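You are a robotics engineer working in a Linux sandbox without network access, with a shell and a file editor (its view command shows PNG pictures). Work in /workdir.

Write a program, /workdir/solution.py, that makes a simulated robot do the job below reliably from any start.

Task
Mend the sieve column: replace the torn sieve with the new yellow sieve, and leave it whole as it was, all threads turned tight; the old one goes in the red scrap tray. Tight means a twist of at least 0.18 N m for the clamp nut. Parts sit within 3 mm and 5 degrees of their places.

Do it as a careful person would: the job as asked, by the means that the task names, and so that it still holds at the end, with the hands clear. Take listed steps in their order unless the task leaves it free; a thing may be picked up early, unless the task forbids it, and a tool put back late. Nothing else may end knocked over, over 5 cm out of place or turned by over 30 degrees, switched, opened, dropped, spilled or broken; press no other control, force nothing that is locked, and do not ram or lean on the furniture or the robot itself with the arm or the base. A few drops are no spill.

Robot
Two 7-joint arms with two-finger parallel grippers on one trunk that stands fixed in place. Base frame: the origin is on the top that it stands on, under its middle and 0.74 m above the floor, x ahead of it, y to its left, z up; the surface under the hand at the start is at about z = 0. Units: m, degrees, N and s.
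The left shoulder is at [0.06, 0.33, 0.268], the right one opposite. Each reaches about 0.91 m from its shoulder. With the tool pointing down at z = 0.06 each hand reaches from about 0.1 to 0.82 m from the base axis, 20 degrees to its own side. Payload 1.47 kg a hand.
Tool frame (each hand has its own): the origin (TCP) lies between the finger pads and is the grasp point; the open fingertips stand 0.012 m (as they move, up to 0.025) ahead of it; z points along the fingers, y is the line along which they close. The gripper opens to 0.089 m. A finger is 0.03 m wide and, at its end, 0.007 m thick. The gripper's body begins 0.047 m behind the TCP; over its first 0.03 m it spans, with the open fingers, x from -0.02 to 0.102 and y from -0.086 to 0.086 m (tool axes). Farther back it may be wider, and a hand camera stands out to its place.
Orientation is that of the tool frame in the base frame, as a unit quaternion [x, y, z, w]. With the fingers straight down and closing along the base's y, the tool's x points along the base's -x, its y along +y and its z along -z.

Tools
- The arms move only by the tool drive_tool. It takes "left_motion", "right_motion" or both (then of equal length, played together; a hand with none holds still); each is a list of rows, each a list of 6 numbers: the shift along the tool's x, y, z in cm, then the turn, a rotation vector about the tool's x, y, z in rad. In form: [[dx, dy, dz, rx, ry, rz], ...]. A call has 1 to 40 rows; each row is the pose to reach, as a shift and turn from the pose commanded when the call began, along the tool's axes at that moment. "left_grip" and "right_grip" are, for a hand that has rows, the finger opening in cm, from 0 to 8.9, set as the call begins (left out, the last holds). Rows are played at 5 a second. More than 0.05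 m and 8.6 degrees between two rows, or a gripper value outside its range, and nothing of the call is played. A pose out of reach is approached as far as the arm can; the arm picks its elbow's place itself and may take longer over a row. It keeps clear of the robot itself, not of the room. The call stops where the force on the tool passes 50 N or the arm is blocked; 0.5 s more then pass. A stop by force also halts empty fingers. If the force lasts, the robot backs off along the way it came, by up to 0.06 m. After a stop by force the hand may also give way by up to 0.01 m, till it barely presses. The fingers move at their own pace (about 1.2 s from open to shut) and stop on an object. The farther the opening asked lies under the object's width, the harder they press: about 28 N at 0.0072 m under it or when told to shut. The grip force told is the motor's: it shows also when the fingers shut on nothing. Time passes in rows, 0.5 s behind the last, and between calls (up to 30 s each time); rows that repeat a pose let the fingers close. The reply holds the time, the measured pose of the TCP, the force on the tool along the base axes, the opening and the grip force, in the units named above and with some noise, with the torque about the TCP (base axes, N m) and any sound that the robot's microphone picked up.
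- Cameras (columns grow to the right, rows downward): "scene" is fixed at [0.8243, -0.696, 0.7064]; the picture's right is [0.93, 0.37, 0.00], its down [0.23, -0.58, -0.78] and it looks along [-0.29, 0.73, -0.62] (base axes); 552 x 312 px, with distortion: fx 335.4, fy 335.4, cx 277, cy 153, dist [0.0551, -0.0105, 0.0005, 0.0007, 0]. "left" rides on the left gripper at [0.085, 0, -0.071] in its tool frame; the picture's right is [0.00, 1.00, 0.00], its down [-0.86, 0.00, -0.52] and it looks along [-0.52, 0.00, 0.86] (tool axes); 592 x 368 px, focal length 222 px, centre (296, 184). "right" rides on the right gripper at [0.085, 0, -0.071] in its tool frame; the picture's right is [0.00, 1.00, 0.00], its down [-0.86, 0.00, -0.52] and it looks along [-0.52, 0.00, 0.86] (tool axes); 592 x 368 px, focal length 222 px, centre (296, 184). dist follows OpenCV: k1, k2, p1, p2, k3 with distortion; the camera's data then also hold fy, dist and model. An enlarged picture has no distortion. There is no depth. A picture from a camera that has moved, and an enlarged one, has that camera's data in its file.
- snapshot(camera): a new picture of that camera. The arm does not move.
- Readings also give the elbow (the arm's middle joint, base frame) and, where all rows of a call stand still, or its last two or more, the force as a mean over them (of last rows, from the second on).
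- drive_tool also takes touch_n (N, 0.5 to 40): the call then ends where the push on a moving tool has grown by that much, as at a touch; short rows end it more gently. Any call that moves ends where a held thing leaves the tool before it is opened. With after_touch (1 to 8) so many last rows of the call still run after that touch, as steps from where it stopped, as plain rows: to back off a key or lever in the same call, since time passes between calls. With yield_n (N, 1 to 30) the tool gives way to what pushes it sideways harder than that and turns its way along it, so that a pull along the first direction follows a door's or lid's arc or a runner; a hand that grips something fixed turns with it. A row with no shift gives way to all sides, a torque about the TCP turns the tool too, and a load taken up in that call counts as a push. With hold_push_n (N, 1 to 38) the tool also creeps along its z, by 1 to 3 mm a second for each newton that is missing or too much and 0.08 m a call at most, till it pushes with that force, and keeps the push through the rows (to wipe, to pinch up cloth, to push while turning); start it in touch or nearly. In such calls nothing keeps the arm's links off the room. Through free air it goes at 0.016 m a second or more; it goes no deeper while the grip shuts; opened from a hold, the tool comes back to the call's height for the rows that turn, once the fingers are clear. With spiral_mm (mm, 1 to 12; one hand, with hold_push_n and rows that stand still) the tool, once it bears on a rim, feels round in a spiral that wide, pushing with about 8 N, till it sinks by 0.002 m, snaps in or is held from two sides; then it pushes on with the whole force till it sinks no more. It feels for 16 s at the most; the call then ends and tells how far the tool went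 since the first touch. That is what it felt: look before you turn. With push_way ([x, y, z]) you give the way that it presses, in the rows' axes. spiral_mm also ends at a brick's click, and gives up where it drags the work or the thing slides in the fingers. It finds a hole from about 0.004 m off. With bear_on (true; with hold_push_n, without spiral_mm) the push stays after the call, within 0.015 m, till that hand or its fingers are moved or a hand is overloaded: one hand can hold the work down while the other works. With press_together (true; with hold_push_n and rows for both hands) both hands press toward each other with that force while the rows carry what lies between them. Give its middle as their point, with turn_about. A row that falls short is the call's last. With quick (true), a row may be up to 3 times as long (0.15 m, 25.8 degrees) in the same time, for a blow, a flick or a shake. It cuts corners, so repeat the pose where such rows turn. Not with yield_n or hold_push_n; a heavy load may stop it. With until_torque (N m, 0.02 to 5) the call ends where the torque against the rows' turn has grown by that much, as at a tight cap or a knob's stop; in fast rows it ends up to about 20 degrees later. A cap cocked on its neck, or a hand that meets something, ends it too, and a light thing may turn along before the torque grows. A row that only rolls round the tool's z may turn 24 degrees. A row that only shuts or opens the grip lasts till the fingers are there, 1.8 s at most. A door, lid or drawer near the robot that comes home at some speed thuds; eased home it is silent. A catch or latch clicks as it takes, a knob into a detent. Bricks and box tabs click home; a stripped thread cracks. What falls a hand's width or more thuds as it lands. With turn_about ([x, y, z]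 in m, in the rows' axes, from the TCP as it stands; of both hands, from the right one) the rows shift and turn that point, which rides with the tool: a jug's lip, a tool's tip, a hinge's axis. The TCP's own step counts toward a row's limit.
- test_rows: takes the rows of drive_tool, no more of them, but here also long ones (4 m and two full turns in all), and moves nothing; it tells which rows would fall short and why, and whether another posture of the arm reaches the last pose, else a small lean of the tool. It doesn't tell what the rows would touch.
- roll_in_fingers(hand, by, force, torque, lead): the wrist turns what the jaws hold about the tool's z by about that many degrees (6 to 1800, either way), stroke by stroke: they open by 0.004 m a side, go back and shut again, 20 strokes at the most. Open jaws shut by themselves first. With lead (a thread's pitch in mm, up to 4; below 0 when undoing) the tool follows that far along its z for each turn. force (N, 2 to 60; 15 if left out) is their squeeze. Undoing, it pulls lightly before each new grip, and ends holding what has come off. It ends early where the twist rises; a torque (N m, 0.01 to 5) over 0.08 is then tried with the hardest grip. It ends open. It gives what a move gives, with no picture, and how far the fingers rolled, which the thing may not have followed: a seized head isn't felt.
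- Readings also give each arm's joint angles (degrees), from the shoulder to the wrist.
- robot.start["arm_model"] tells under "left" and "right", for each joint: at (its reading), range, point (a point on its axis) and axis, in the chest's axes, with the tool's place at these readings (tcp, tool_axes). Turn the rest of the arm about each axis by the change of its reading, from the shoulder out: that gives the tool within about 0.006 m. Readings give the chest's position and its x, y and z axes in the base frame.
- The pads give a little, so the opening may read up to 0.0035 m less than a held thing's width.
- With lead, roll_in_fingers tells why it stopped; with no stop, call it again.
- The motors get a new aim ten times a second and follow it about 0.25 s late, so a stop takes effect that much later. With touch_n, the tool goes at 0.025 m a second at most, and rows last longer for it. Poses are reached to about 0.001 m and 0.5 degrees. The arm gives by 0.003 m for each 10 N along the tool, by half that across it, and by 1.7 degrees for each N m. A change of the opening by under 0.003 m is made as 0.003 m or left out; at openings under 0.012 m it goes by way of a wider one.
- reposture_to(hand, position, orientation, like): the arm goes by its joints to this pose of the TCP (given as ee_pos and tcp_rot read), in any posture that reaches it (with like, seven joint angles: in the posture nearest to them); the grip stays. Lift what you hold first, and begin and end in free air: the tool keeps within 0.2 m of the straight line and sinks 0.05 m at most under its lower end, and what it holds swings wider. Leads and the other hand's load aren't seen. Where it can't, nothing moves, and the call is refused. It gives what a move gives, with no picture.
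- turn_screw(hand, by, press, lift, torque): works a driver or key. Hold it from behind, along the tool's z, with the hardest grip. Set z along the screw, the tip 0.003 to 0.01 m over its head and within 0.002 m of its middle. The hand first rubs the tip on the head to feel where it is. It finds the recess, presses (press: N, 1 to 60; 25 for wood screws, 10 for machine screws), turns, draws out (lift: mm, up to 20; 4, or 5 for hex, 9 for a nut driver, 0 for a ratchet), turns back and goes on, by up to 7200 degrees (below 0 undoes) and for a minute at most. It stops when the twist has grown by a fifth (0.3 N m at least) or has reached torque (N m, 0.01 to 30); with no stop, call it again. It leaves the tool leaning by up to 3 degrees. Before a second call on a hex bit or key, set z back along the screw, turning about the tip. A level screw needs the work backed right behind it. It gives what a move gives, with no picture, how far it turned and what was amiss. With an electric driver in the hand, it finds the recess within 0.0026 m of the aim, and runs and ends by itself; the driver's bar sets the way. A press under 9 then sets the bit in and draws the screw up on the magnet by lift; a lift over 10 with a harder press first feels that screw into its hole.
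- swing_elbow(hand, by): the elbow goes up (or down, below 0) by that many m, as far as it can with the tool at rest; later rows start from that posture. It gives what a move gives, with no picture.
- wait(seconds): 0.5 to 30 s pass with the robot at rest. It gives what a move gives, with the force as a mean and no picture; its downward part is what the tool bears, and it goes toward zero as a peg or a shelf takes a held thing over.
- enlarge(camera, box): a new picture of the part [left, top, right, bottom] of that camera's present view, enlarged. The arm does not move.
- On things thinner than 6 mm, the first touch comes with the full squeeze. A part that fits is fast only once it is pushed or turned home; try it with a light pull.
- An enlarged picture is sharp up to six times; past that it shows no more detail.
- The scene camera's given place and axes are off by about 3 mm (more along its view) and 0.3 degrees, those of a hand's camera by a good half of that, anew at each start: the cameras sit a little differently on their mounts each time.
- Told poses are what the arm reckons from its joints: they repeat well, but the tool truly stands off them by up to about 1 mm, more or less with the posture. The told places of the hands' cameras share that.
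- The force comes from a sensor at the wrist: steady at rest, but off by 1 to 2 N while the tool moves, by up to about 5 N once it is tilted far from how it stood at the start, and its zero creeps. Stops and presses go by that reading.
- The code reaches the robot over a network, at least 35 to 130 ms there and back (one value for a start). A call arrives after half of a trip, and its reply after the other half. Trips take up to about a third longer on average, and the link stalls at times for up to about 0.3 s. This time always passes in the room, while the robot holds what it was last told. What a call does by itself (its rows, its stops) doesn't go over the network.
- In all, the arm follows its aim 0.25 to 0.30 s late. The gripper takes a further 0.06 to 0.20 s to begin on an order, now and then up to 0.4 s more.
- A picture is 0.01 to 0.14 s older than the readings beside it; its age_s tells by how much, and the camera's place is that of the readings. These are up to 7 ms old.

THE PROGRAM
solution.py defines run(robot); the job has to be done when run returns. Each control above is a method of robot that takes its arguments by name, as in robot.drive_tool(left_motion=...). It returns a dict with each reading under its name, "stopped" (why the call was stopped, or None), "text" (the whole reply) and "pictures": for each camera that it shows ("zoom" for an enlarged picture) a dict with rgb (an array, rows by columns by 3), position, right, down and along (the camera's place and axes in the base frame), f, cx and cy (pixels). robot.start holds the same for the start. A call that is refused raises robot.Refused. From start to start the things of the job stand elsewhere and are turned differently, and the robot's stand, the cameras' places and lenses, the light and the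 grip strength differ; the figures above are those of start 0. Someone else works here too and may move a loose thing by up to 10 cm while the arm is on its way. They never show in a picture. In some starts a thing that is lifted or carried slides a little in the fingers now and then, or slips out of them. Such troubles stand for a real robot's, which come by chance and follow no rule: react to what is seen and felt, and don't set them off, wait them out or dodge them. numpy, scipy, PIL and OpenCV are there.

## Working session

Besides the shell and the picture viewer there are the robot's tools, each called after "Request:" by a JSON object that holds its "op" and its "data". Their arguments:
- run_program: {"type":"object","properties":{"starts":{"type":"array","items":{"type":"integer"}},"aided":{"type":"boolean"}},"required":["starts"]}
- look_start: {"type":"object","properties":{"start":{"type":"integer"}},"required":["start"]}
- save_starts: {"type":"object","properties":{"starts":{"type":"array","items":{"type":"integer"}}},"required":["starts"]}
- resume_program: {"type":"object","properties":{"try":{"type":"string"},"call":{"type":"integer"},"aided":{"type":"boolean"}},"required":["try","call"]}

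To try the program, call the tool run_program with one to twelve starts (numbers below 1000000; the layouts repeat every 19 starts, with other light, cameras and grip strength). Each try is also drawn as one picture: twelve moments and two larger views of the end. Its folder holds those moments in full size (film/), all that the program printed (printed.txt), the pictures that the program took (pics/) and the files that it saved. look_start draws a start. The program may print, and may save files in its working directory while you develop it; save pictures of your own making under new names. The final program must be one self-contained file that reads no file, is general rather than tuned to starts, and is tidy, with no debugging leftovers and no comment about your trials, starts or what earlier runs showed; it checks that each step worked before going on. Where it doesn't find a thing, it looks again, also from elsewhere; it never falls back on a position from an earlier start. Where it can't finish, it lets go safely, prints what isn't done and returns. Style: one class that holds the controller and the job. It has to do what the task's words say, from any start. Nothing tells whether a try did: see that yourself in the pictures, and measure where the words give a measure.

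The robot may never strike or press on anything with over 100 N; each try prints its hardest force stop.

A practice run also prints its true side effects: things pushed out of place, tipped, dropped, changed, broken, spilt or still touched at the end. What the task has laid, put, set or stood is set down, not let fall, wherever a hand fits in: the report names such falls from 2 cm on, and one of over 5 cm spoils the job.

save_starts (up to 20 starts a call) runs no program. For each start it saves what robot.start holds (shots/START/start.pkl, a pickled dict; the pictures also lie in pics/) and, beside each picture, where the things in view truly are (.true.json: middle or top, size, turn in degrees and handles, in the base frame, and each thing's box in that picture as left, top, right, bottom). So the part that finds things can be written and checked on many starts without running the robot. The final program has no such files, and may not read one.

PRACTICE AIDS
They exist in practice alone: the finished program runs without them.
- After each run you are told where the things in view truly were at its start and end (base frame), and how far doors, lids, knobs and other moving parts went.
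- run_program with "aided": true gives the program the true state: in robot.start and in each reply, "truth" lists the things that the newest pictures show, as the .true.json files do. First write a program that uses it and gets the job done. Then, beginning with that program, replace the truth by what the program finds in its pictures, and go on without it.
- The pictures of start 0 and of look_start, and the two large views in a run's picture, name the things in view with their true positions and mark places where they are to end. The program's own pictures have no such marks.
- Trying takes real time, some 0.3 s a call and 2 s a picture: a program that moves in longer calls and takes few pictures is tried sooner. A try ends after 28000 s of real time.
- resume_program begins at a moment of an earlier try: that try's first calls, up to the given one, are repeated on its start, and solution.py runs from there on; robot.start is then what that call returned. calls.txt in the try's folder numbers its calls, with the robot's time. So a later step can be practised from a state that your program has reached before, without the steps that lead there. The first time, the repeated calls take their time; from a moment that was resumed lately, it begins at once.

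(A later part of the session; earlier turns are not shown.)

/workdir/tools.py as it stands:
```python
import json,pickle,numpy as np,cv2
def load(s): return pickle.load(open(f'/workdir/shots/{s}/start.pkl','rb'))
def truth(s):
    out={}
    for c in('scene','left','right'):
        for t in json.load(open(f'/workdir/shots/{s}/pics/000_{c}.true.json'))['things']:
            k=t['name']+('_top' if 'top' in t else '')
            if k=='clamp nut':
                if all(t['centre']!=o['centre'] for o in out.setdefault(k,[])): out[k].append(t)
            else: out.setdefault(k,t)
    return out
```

View /workdir/v/scenes0.png

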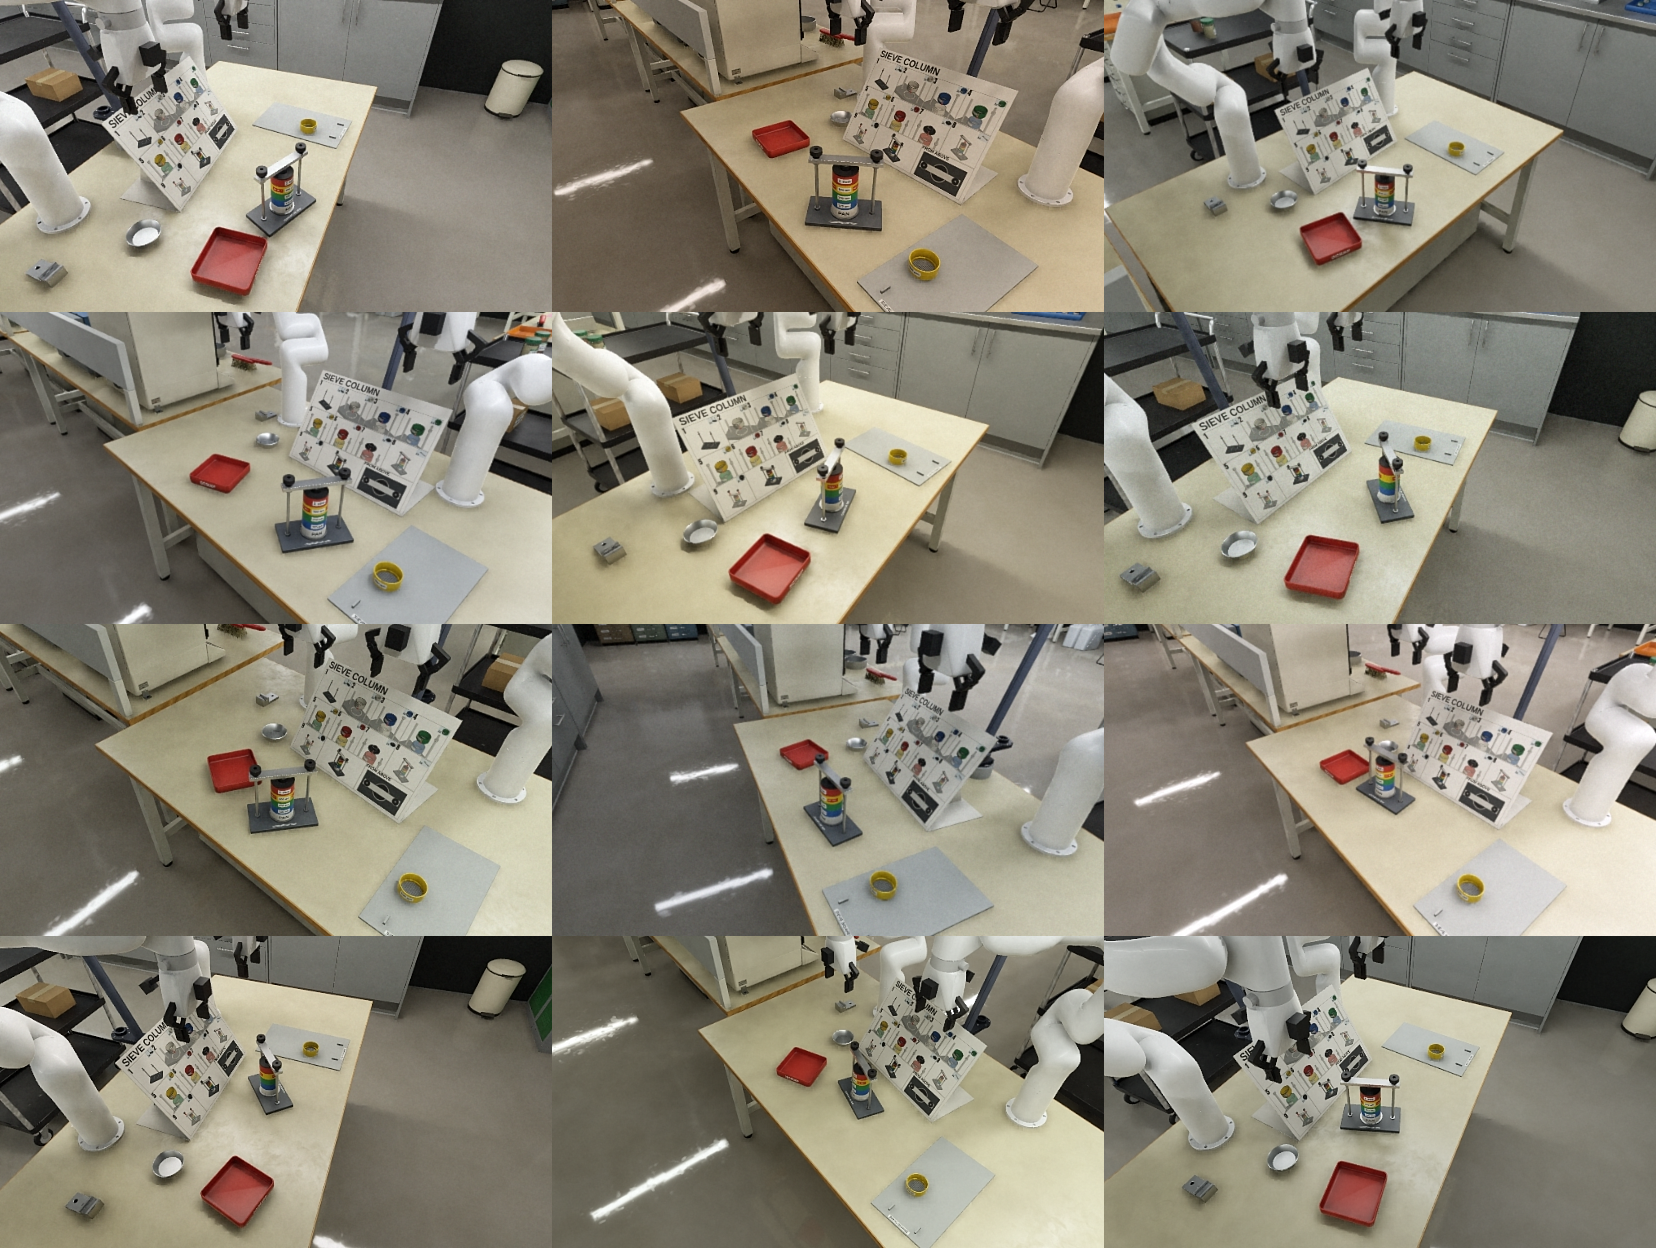

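View /workdir/v/scenes1.png

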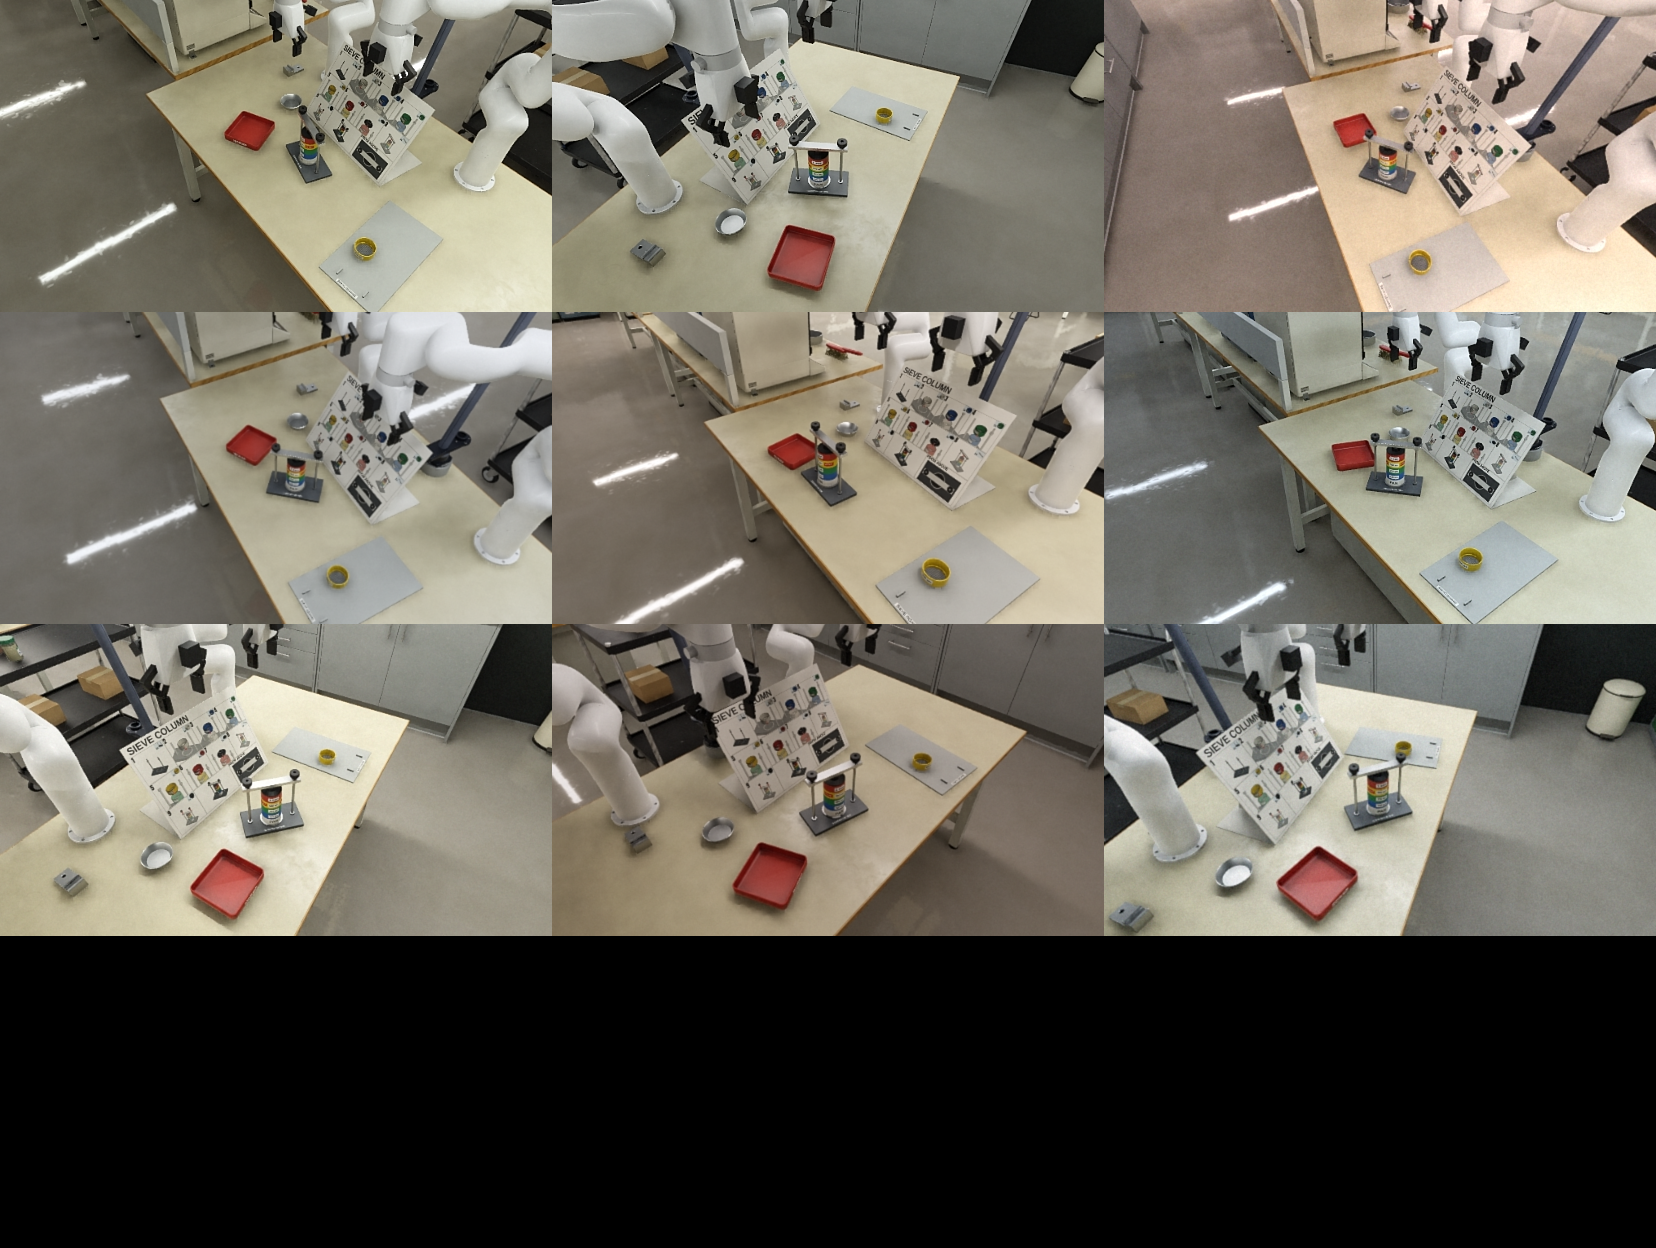

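```bash
cd /workdir; cat > solution.py <<'E'
def run(robot):
    for box in ([285,40,475,200],[290,45,385,125],[370,60,470,140],[280,90,380,170],[360,120,455,200],[240,135,345,240],[300,210,490,312],[255,140,330,185],[190,110,270,165]):
        r=robot.enlarge(camera='scene',box=box)
        p=r['pictures']['zoom']; print({k:(v.shape if k=='rgb' else v) for k,v in p.items()})
    print(r['text'])
    print([m for m in dir(robot) if not m.startswith('__')])
E
```

```text
(no output)
```

Request:
{"op": "run_program", "data": {"starts": [1], "aided": true}}

```text
start 1: the program ran to its end; ended at 0 s after 9 calls; force stops 0; side effects: none; picture: runs/002_start1/film.png
truly, at the start (base frame, m): sieve clamp middle [0.535, 0.098, 0.091], turned 138.0 degrees; white fines pan middle [0.535, 0.098, 0.029], turned 138.0 degrees; blue sieve middle [0.535, 0.098, 0.053], turned 138.0 degrees; green sieve middle [0.535, 0.098, 0.077], turned 138.0 degrees; yellow sieve middle [0.508, 0.324, 0.021], turned 90.0 degrees; red sieve middle [0.535, 0.098, 0.125], turned 138.0 degrees; sieve cover middle [0.535, 0.098, 0.146], turned 138.0 degrees; clamp bar middle [0.535, 0.098, 0.164], turned 138.0 degrees; clamp nut middle [0.584, 0.053, 0.179], turned 138.0 degrees; clamp nut middle [0.486, 0.142, 0.179], turned 138.0 degrees; torn sieve middle [0.535, 0.098, 0.101], turned 138.0 degrees; red scrap tray top [0.493, -0.278, 0.004], turned 85.0 degrees; leaflet middle [0.21, 0.023, 0.133], turned 97.0 degrees; drying pan middle [0.26, -0.265, 0.012], turned -79.0 degrees; red scrap tray middle [0.493, -0.278, 0.015], turned 85.0 degrees
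truly, at the end (base frame, m): sieve clamp middle [0.535, 0.098, 0.091], turned 138.0 degrees; white fines pan middle [0.535, 0.098, 0.029], turned 138.0 degrees; blue sieve middle [0.535, 0.098, 0.053], turned 138.0 degrees; green sieve middle [0.535, 0.098, 0.077], turned 138.0 degrees; yellow sieve middle [0.508, 0.324, 0.021], turned 90.0 degrees; red sieve middle [0.535, 0.098, 0.125], turned 138.0 degrees; sieve cover middle [0.535, 0.098, 0.146], turned 138.0 degrees; clamp bar middle [0.535, 0.098, 0.164], turned 138.0 degrees; clamp nut middle [0.584, 0.053, 0.179], turned 138.0 degrees; clamp nut middle [0.486, 0.142, 0.179], turned 138.0 degrees; torn sieve middle [0.535, 0.098, 0.101], turned 138.0 degrees; red scrap tray top [0.493, -0.278, 0.004], turned 85.0 degrees; leaflet middle [0.21, 0.023, 0.133], turned 97.0 degrees; drying pan middle [0.26, -0.265, 0.012], turned -79.0 degrees; red scrap tray middle [0.493, -0.278, 0.015], turned 85.0 degrees
{'position': array([0.9699, 0.6345, 0.6504]), 'right': array([-0.8051,  0.5932,  0.    ]), 'down': array([ 0.3339,  0.4531, -0.8266]), 'along': array([-0.4903, -0.6654, -0.5628]), 'f': 755.6, 'cx': 75.8, 'cy': 221.8, 'age_s': 0.07, 'rgb': (315, 552, 3)}
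{'position': array([0.9699, 0.6345, 0.6504]), 'right': array([-0.8051,  0.5932,  0.    ]), 'down': array([ 0.3339,  0.4531, -0.8266]), 'along': array([-0.4903, -0.6654, -0.5628]), 'f': 1512.6, 'cx': 38.4, 'cy': 424.6, 'age_s': 0.077, 'rgb': (315, 552, 3)}
{'position': array([0.9699, 0.6345, 0.6504]), 'right': array([-0.8051,  0.5932,  0.    ]), 'down': array([ 0.3339,  0.4531, -0.8266]), 'along': array([-0.4903, -0.6654, -0.5628]), 'f': 1515.8, 'cx': -283.0, 'cy': 365.4, 'age_s': 0.094, 'rgb': (315, 552, 3)}
{'position': array([0.9699, 0.6345, 0.6504]), 'right': array([-0.8051,  0.5932,  0.    ]), 'down': array([ 0.3339,  0.4531, -0.8266]), 'along': array([-0.4903, -0.6654, -0.5628]), 'f': 1508.1, 'cx': 68.3, 'cy': 247.7, 'age_s': 0.087, 'rgb': (315, 552, 3)}
{'position': array([0.9699, 0.6345, 0.6504]), 'right': array([-0.8051,  0.5932,  0.    ]), 'down': array([ 0.3339,  0.4531, -0.8266]), 'along': array([-0.4903, -0.6654, -0.5628]), 'f': 1511.1, 'cx': -233.8, 'cy': 129.8, 'age_s': 0.07, 'rgb': (315, 552, 3)}
{'position': array([0.9699, 0.6345, 0.6504]), 'right': array([-0.8051,  0.5932,  0.    ]), 'down': array([ 0.3339,  0.4531, -0.8266]), 'along': array([-0.4903, -0.6654, -0.5628]), 'f': 1150.6, 'cx': 229.6, 'cy': 54.0, 'age_s': 0.087, 'rgb': (315, 552, 3)}
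{'position': array([0.9699, 0.6345, 0.6504]), 'right': array([-0.8051,  0.5932,  0.    ]), 'down': array([ 0.3339,  0.4531, -0.8266]), 'along': array([-0.4903, -0.6654, -0.5628]), 'f': 1134.0, 'cx': -67.3, 'cy': -156.2, 'age_s': 0.071, 'rgb': (315, 552, 3)}
{'position': array([0.9699, 0.6345, 0.6504]), 'right': array([-0.8051,  0.5932,  0.    ]), 'down': array([ 0.3339,  0.4531, -0.8266]), 'along': array([-0.4903, -0.6654, -0.5628]), 'f': 2681.3, 'cx': 167.7, 'cy': 90.7, 'age_s': 0.074, 'rgb': (315, 552, 3)}
{'position': array([0.9699, 0.6345, 0.6504]), 'right': array([-0.8051,  0.5932,  0.    ]), 'down': array([ 0.3339,  0.4531, -0.8266]), 'along': array([-0.4903, -0.6654, -0.5628]), 'f': 2190.9, 'cx': 543.8, 'cy': 245.7, 'age_s': 0.067, 'rgb': (315, 552, 3)}
5.72 times; it has an f, cx and cy of its own
['Refused', '_answer', '_n', 'start']
```

```bash
cd /workdir; ls runs/002_start1 runs/002_start1/*; cat runs/002_start1/calls.txt; cat >> tools.py <<'E'
def montage(files,out,cols=3,scale=1.0):
    ims=[cv2.imread(f) if isinstance(f,str) else f for f in files]
    h=max(i.shape[0] for i in ims);w=max(i.shape[1] for i in ims)
    ims=[cv2.copyMakeBorder(i,0,h-i.shape[0],0,w-i.shape[1],cv2.BORDER_CONSTANT) for i in ims]
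    while len(ims)%cols: ims.append(np.zeros_like(ims[0]))
    M=np.vstack([np.hstack(ims[r:r+cols]) for r in range(0,len(ims),cols)])
    if scale!=1: M=cv2.resize(M,None,fx=scale,fy=scale,interpolation=cv2.INTER_CUBIC if scale>1 else cv2.INTER_AREA)
    cv2.imwrite(out,M)
E
python3 -c "
from tools import *;import glob
montage(sorted(glob.glob('runs/002_start1/pics/*zoom*.png')),'v/m.png')"
```

```text
runs/002_start1/calls.txt
runs/002_start1/film.png
runs/002_start1/printed.txt
runs/002_start1/solution.py

runs/002_start1:
calls.txt
film
film.png
pics
printed.txt
solution.py

runs/002_start1/film:
00_0s.png
01_0s.png
02_0s.png
03_0s.png
04_0s.png
05_0s.png
06_0s.png
07_0s.png
08_0s.png
09_0s.png
10_0s.png
11_0s.png

runs/002_start1/pics:
000_left.json
000_left.png
000_right.json
000_right.png
000_scene.json
000_scene.png
001_zoom.json
001_zoom.png
002_zoom.json
002_zoom.png
003_zoom.json
003_zoom.png
004_zoom.json
004_zoom.png
005_zoom.json
005_zoom.png
006_zoom.json
006_zoom.png
007_zoom.json
007_zoom.png
008_zoom.json
008_zoom.png
009_zoom.json
009_zoom.png
1 0.0 s enlarge
2 0.1 s enlarge
3 0.1 s enlarge
4 0.2 s enlarge
5 0.2 s enlarge
6 0.3 s enlarge
7 0.3 s enlarge
8 0.4 s enlarge
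9 0.5 s enlarge
```

View /workdir/v/m.png

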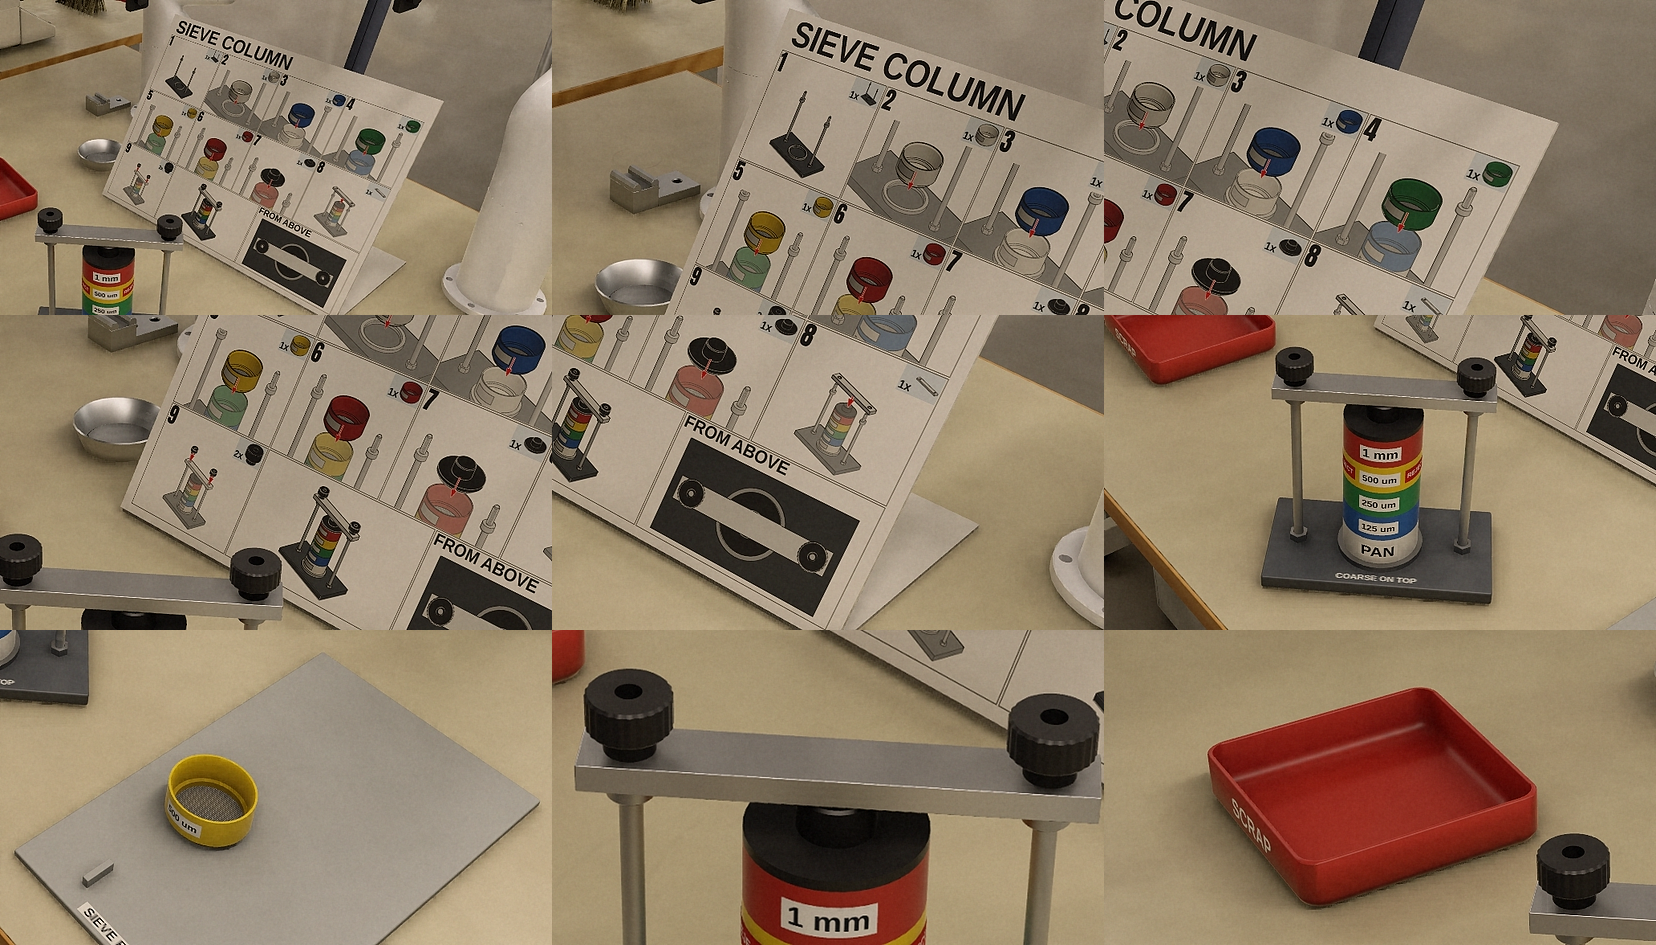

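```bash
cd /workdir; cat > core0.py <<'E'
import numpy as np, cv2, pickle
from scipy.spatial.transform import Rotation as Rot
np.set_printoptions(precision=4,suppress=True,linewidth=160)
def down(yaw):
    return Rot.from_euler('z',yaw,degrees=True).as_matrix()@np.diag([-1.,1,-1])
class C:
    def __init__(s,robot):
        s.r=robot; s.last=robot.start; s.cmd={}; s.n=0
        for h in('left','right'): s.cmd[h]=s.pose(h)
        s.truth=robot.start.get('truth')
    def pose(s,h):
        return np.array(s.last[h+'_ee_pos']),Rot.from_quat(s.last[h+'_tcp_rot']).as_matrix()
    def call(s,name,**k):
        r=getattr(s.r,name)(**k); s.n+=1
        if 'time' in r and 'left_ee_pos' in r: s.last=r
        return r
    def show(s,h,tag=''):
        r=s.last; p,R=s.pose(h)
        e=Rot.from_matrix(s.cmd[h][1].T@R).as_rotvec(degrees=True)
        print(tag,s.n,'t',r['time'],'p',p,'err mm',np.round((p-s.cmd[h][0])*1e3,1),np.round(e,2),'F',r[h+'_contact_force'],'T',r[h+'_torque'],'op',r[h+'_opening'],r[h+'_finger_force'],'stop',r['stopped'],'q',r[h+'_joint angles'])
    def extra(s,r):
        print('   >>',' | '.join(l for l in r['text'].split('\n') if not l.startswith(('left_','right_','chest','time'))))
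    def move(s,h,p=None,R=None,step=.04,ang=8,grip=None,hold=0,tag='',**k):
        p0,R0=s.cmd[h]
        p=p0 if p is None else np.array(p,float); R=R0 if R is None else R
        d=R0.T@(p-p0); w=Rot.from_matrix(R0.T@R).as_rotvec()
        n=int(max(1,np.ceil(np.linalg.norm(d)/step),np.ceil(np.degrees(np.linalg.norm(w))/ang)))
        rows=[list(np.r_[d*100*i/n,w*i/n]) for i in range(1,n+1)]
        rows+= [rows[-1]]*hold
        k[h+'_motion']=[[float(x) for x in r] for r in rows]
        if grip is not None: k[h+'_grip']=grip*100
        r=s.call('drive_tool',**k)
        s.cmd[h]=(p,R)
        s.show(h,tag or 'move')
        if r['stopped']: s.extra(r); s.cmd[h]=s.pose(h)
        return r
    def thing(s,name):
        return [t for t in s.truth if t['name']==name and 'centre' in t]
    def zoom(s,cam,P,half):
        if cam=='scene': c=s.r.start['pictures']['scene']; o,r,d,a=c['position'],c['right'],c['down'],c['along']; f,cx,cy=c['f'],c['cx'],c['cy']
        else:
            p,R=s.pose(cam); o=p+R@[.085,0,-.071]; r=R@[0,1,0]; d=R@[-.857,0,-.515]; a=R@[-.515,0,.857]; f,cx,cy=221.8,296,184
        v=np.array(P)-o; u=cx+f*(v@r)/(v@a); w=cy+f*(v@d)/(v@a); hh=half*f/(v@a)
        W,H=(552,312) if cam=='scene' else (592,368)
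        b=[max(0,u-hh*W/H),max(0,w-hh),min(W,u+hh*W/H),min(H,w+hh)]
        return s.call('enlarge',camera=cam,box=[int(round(x)) for x in b])
E
cat > e1.py <<'E'
def run(robot):
    c=C(robot)
    print(robot.start['truth'][:2])
    h='left'
    col=np.array(c.thing('sieve clamp')[0]['centre']); 
    nuts=[np.array(t['centre']) for t in c.thing('clamp nut')]
    r=c.move('right',[.35,-.25,.36],down(-90)); print(r.keys(), r['pictures'].keys())
    r=c.move(h,[.5,.3,.2],down(0))
    c.zoom('scene',[.5,.3,.27],.11)
    r=c.move(h,[.5,.3,.2],down(-37),grip=.06)
    c.zoom('scene',[.5,.3,.27],.11)
    r=c.move(h,[.5,.3,.2],down(53),grip=.028)
    c.zoom('scene',[.5,.3,.27],.11)
    c.zoom('scene',[.5,.3,.2],.04)
    c.call('snapshot',camera=h)
    r=c.move(h,[.508,.324,.08],down(0),grip=.089)
    c.call('snapshot',camera=h)
    c.zoom(h,[.508,.324,.02],.04)
    r=c.move(h,[.5,.3,.28],down(0))
    r=c.move(h,[col[0],col[1],.26],down(48))
    c.call('snapshot',camera=h)
    c.zoom(h,[col[0],col[1],.16],.06)
    for n in nuts: c.zoom(h,n,.02)
    r=c.move(h,[n[0],n[1],.23],down(48))
    c.call('snapshot',camera=h)
    c.zoom(h,n,.02)
E
cat core0.py e1.py > solution.py
```

```text
(no output)
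```

Request:
{"op": "run_program", "data": {"starts": [1], "aided": true}}

```text
start 1: the program ran to its end; ended at 17 s after 21 calls; force stops 0; side effects: none; picture: runs/003_start1/film.png
truly, at the start (base frame, m): sieve clamp middle [0.535, 0.098, 0.091], turned 138.0 degrees; white fines pan middle [0.535, 0.098, 0.029], turned 138.0 degrees; blue sieve middle [0.535, 0.098, 0.053], turned 138.0 degrees; green sieve middle [0.535, 0.098, 0.077], turned 138.0 degrees; yellow sieve middle [0.508, 0.324, 0.021], turned 90.0 degrees; red sieve middle [0.535, 0.098, 0.125], turned 138.0 degrees; sieve cover middle [0.535, 0.098, 0.146], turned 138.0 degrees; clamp bar middle [0.535, 0.098, 0.164], turned 138.0 degrees; clamp nut middle [0.584, 0.053, 0.179], turned 138.0 degrees; clamp nut middle [0.486, 0.142, 0.179], turned 138.0 degrees; torn sieve middle [0.535, 0.098, 0.101], turned 138.0 degrees; red scrap tray top [0.493, -0.278, 0.004], turned 85.0 degrees; leaflet middle [0.21, 0.023, 0.133], turned 97.0 degrees; drying pan middle [0.26, -0.265, 0.012], turned -79.0 degrees; red scrap tray middle [0.493, -0.278, 0.015], turned 85.0 degrees
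truly, at the end (base frame, m): sieve clamp middle [0.535, 0.098, 0.091], turned 138.0 degrees; white fines pan middle [0.535, 0.098, 0.029], turned 138.0 degrees; blue sieve middle [0.535, 0.098, 0.053], turned 138.0 degrees; green sieve middle [0.535, 0.098, 0.077], turned 138.0 degrees; yellow sieve middle [0.508, 0.324, 0.021], turned 90.0 degrees; red sieve middle [0.535, 0.098, 0.125], turned 138.0 degrees; sieve cover middle [0.535, 0.098, 0.146], turned 138.0 degrees; clamp bar middle [0.535, 0.098, 0.164], turned 138.0 degrees; clamp nut middle [0.584, 0.053, 0.179], turned 138.0 degrees; clamp nut middle [0.486, 0.142, 0.179], turned 138.0 degrees; torn sieve middle [0.535, 0.098, 0.101], turned 138.0 degrees; red scrap tray top [0.493, -0.278, 0.004], turned 85.0 degrees; sieve board middle [0.47, 0.36, 0.007], turned 90.0 degrees; leaflet middle [0.21, 0.023, 0.133], turned 97.0 degrees; drying pan middle [0.26, -0.265, 0.012], turned -79.0 degrees; red scrap tray middle [0.493, -0.278, 0.015], turned 85.0 degrees
[{'name': 'sieve clamp', 'centre': [0.535, 0.098, 0.091], 'size': [0.18, 0.096, 0.183], 'yaw': 138.0, 'tilt': 0, 'foot_top_z': [0.0, 0.183]}, {'name': 'white fines pan', 'centre': [0.535, 0.098, 0.029], 'size': [0.06, 0.06, 0.03], 'yaw': 138.0, 'tilt': 0, 'foot_top_z': [0.014, 0.044]}]
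move 1 t 3.0 p [ 0.3503 -0.2498  0.3594] err mm [ 0.3  0.2 -0.6] [-0.    0.16 -0.16] F [0.0, 0.2, -0.5] T [-0.04, 0.0, 0.0] op 0.089 0.0 stop None q [28.7, -34.5, -9.1, 125.8, -5.1, 88.3, -68.9]
dict_keys(['stopped', 'text', 'time', 'left_ee_pos', 'left_tcp_rot', 'left_contact_force', 'left_torque', 'left_opening', 'left_finger_force', 'left_joint angles', 'left_elbow', 'right_ee_pos', 'right_tcp_rot', 'right_contact_force', 'right_torque', 'right_opening', 'right_finger_force', 'right_joint angles', 'right_elbow', "right joints allow a turn about the tool's z of", 'chest position', 'chest axes', 'truth', 'pictures']) dict_keys([])
move 2 t 5.2 p [0.4996 0.3005 0.2004] err mm [-0.4  0.5  0.4] [0.   0.34 0.11] F [-0.2, -0.1, 0.0] T [-0.01, -0.03, 0.0] op 0.089 0.1 stop None q [93.8, -33.8, -79.3, 123.5, -35.9, 68.4, -148.4]
move 4 t 6.8 p [0.4999 0.3007 0.2002] err mm [-0.1  0.7  0.2] [ 0.07 -0.15  0.09] F [0.0, -0.1, 0.1] T [0.01, 0.01, 0.0] op 0.0602 0.1 stop None q [99.1, -50.1, -77.3, 121.9, -49.6, 78.6, -175.7]
move 6 t 9.9 p [0.5002 0.301  0.2002] err mm [0.2 1.  0.2] [ 0.15 -0.05 -0.39] F [0.0, -0.2, 0.0] T [0.02, 0.01, -0.01] op 0.0282 0.3 stop None q [91.4, -28.7, -79.1, 124.2, -31.3, 65.1, -98.5]
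move 10 t 12.0 p [0.508  0.3242 0.08  ] err mm [0.  0.2 0. ] [0.11 0.23 0.  ] F [-0.1, 0.1, -0.1] T [-0.02, 0.0, 0.0] op 0.089 0.0 stop None q [105.4, -43.7, -99.9, 128.2, -53.7, 57.3, -141.6]
move 13 t 14.1 p [0.5    0.3    0.2811] err mm [0.  0.  1.1] [ 0.11 -0.11 -0.11] F [0.2, 0.3, 0.0] T [-0.03, 0.03, -0.01] op 0.089 0.0 stop None q [93.7, -38.4, -70.5, 113.8, -36.2, 82.6, -146.6]
move 14 t 15.9 p [0.5355 0.0987 0.2602] err mm [0.5 0.7 0.2] [ 0.14 -0.31 -0.16] F [0.0, 0.1, -0.1] T [-0.02, 0.01, 0.0] op 0.089 0.1 stop None q [146.1, -25.0, -107.9, 98.2, -24.9, 75.1, -88.5]
move 19 t 17.1 p [0.486  0.1418 0.2304] err mm [ 0.  -0.2  0.4] [ 0.4  -0.33  0.1 ] F [-0.2, 0.1, 0.0] T [-0.01, -0.02, 0.01] op 0.089 0.2 stop None q [112.3, -13.6, -83.5, 117.5, -15.2, 64.5, -96.5]
```

```bash
cd /workdir; ls runs/003_start1/pics/*.png; python3 -c "
from tools import *;import glob
montage(sorted(glob.glob('runs/003_start1/pics/*.png'))[3:],'v/m.png')"
```

```text
runs/003_start1/pics/000_left.png
runs/003_start1/pics/000_right.png
runs/003_start1/pics/000_scene.png
runs/003_start1/pics/004_zoom.png
runs/003_start1/pics/006_zoom.png
runs/003_start1/pics/008_zoom.png
runs/003_start1/pics/009_zoom.png
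runs/003_start1/pics/010_left.png
runs/003_start1/pics/013_left.png
runs/003_start1/pics/014_zoom.png
runs/003_start1/pics/017_left.png
runs/003_start1/pics/018_zoom.png
runs/003_start1/pics/019_zoom.png
runs/003_start1/pics/020_zoom.png
runs/003_start1/pics/023_left.png
runs/003_start1/pics/024_zoom.png
```

View /workdir/v/m.png

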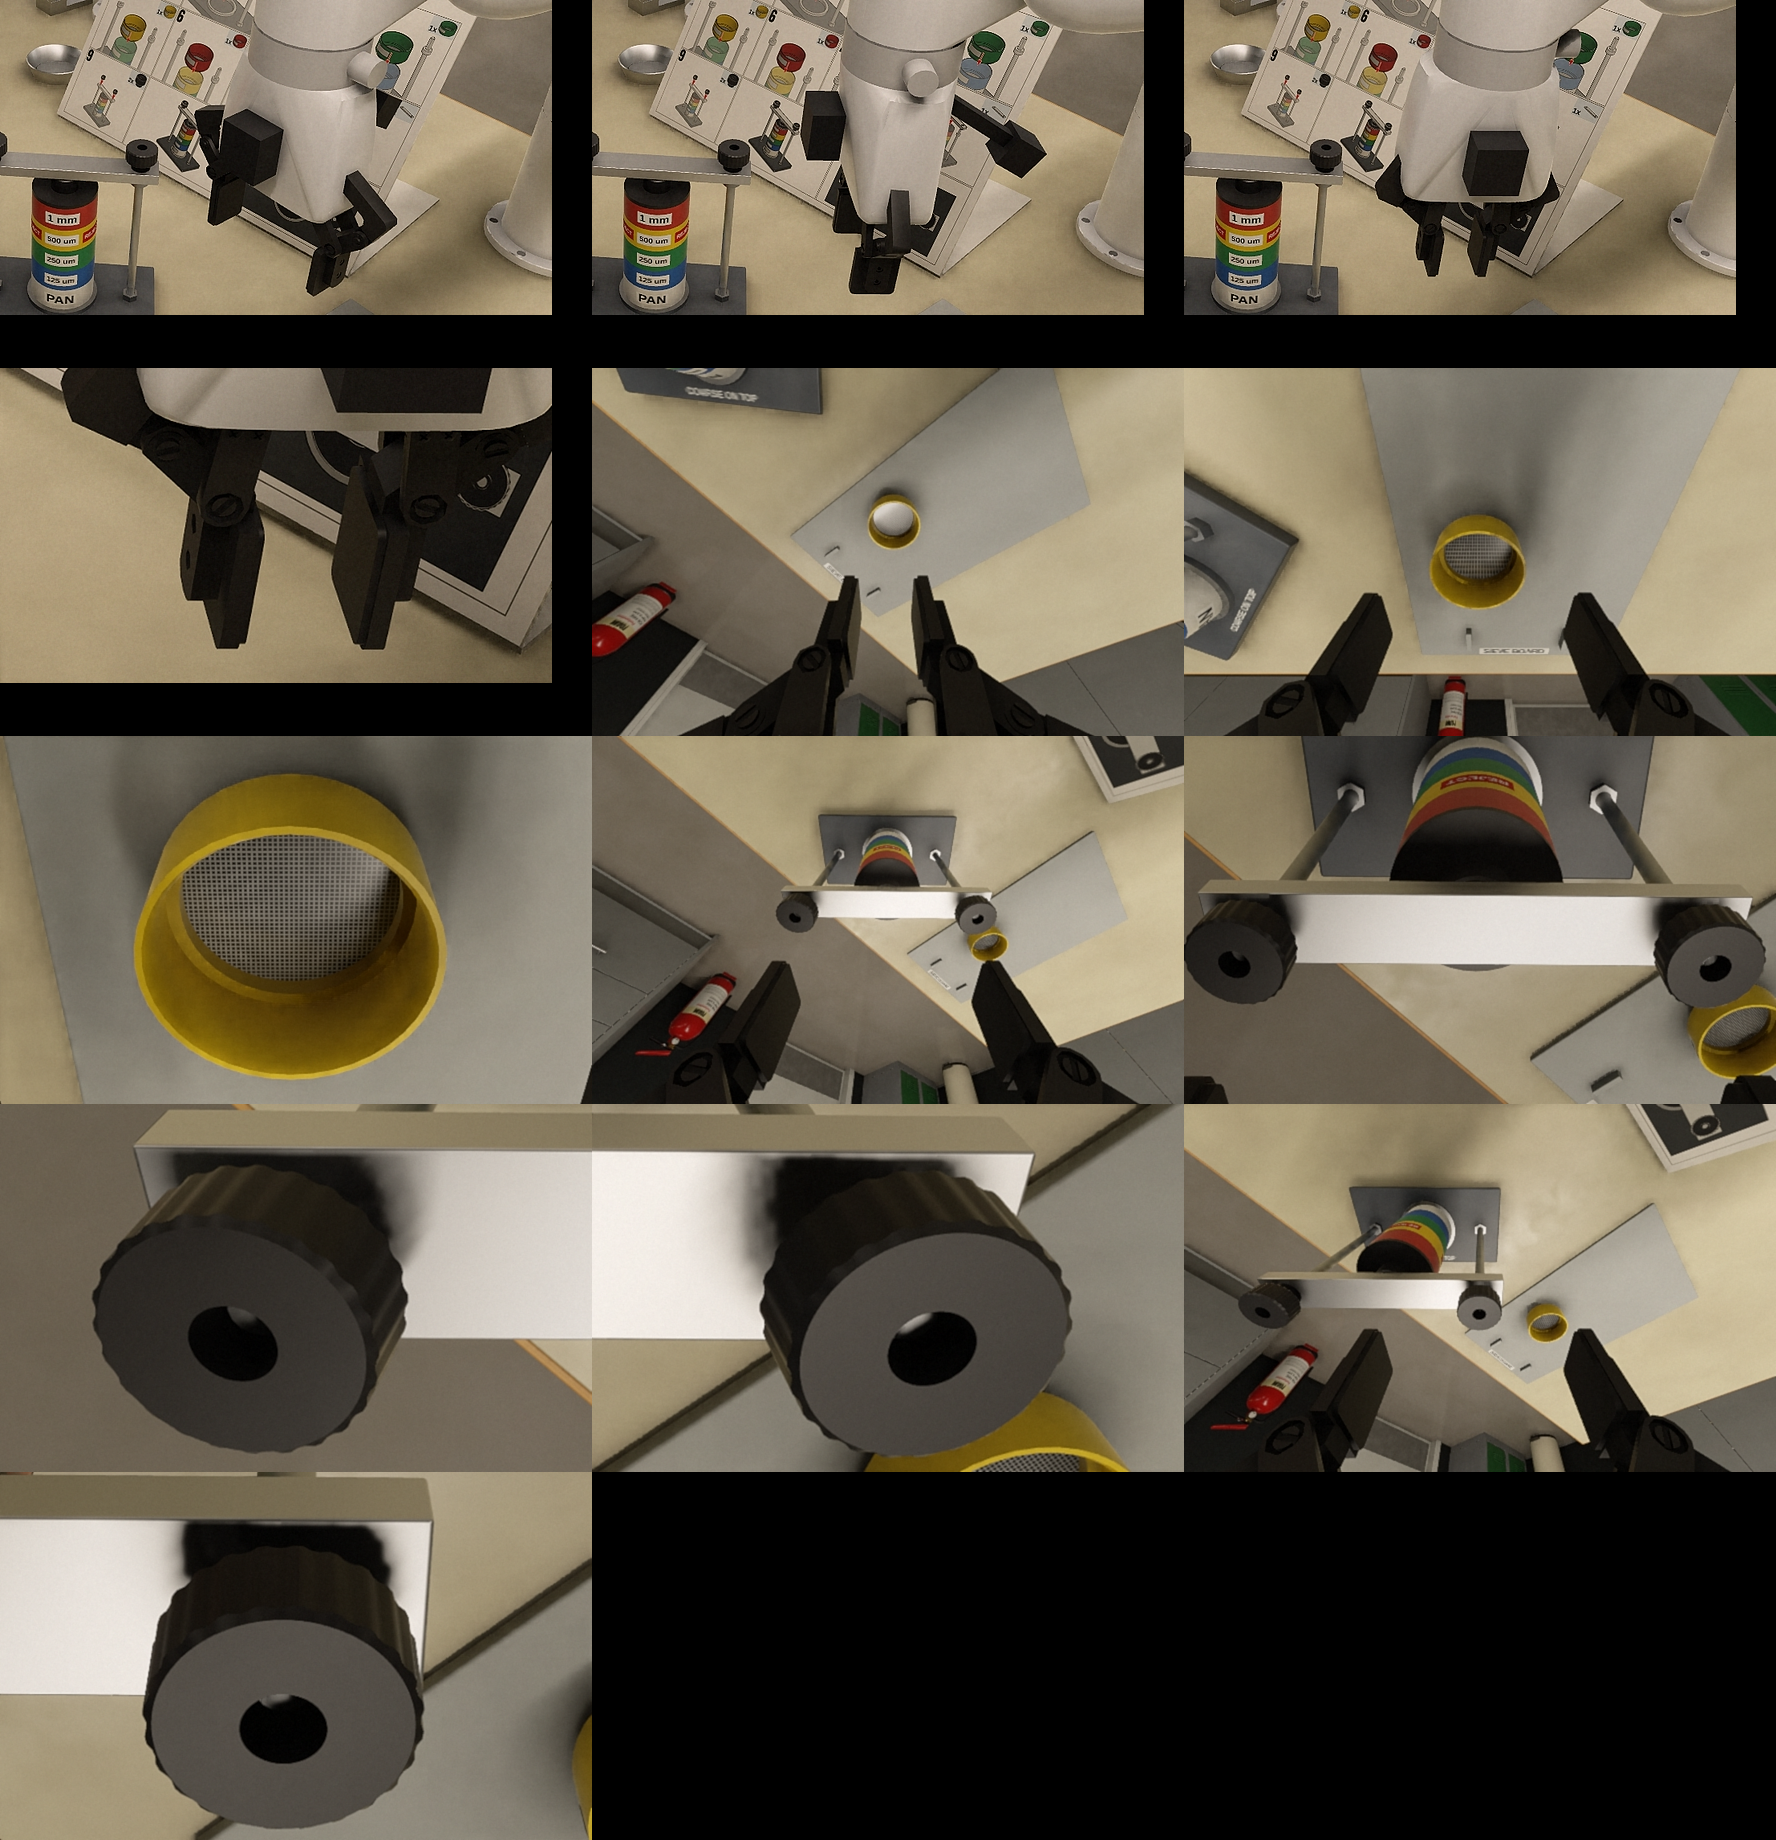

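```bash
cd /workdir; cat > e1.py <<'E'
def run(robot):
    c=C(robot)
    h='left'
    nuts=[np.array(t['centre']) for t in c.thing('clamp nut')]
    r=c.move('right',[.35,-.25,.36],down(-90)); print(r['text'])
    n=nuts[1]
    r=c.move(h,[n[0],n[1],.25],down(48),grip=.045)
    r=c.move(h,[n[0],n[1],.198],step=.02)
    c.zoom('scene',n+[0,0,.01],.03)
    r=c.move(h,grip=.02)
    c.zoom('scene',n+[0,0,.01],.03)
    c.zoom(h,n,.025)
    for i in range(8):
        r=c.call('roll_in_fingers',hand=h,by=-360,force=30,lead=-1.5); c.show(h,'roll'); c.extra(r)
        z=c.zoom('scene',n+[0,0,.01],.03)
        print([(t['centre'],t['yaw'],t['tilt'],t['foot_top_z']) for t in z['truth'] if t['name'] in('clamp nut','sieve clamp')])
        if r[h+'_opening']<.03: break
E
cat core0.py e1.py > solution.py
```

```text
(no output)
```

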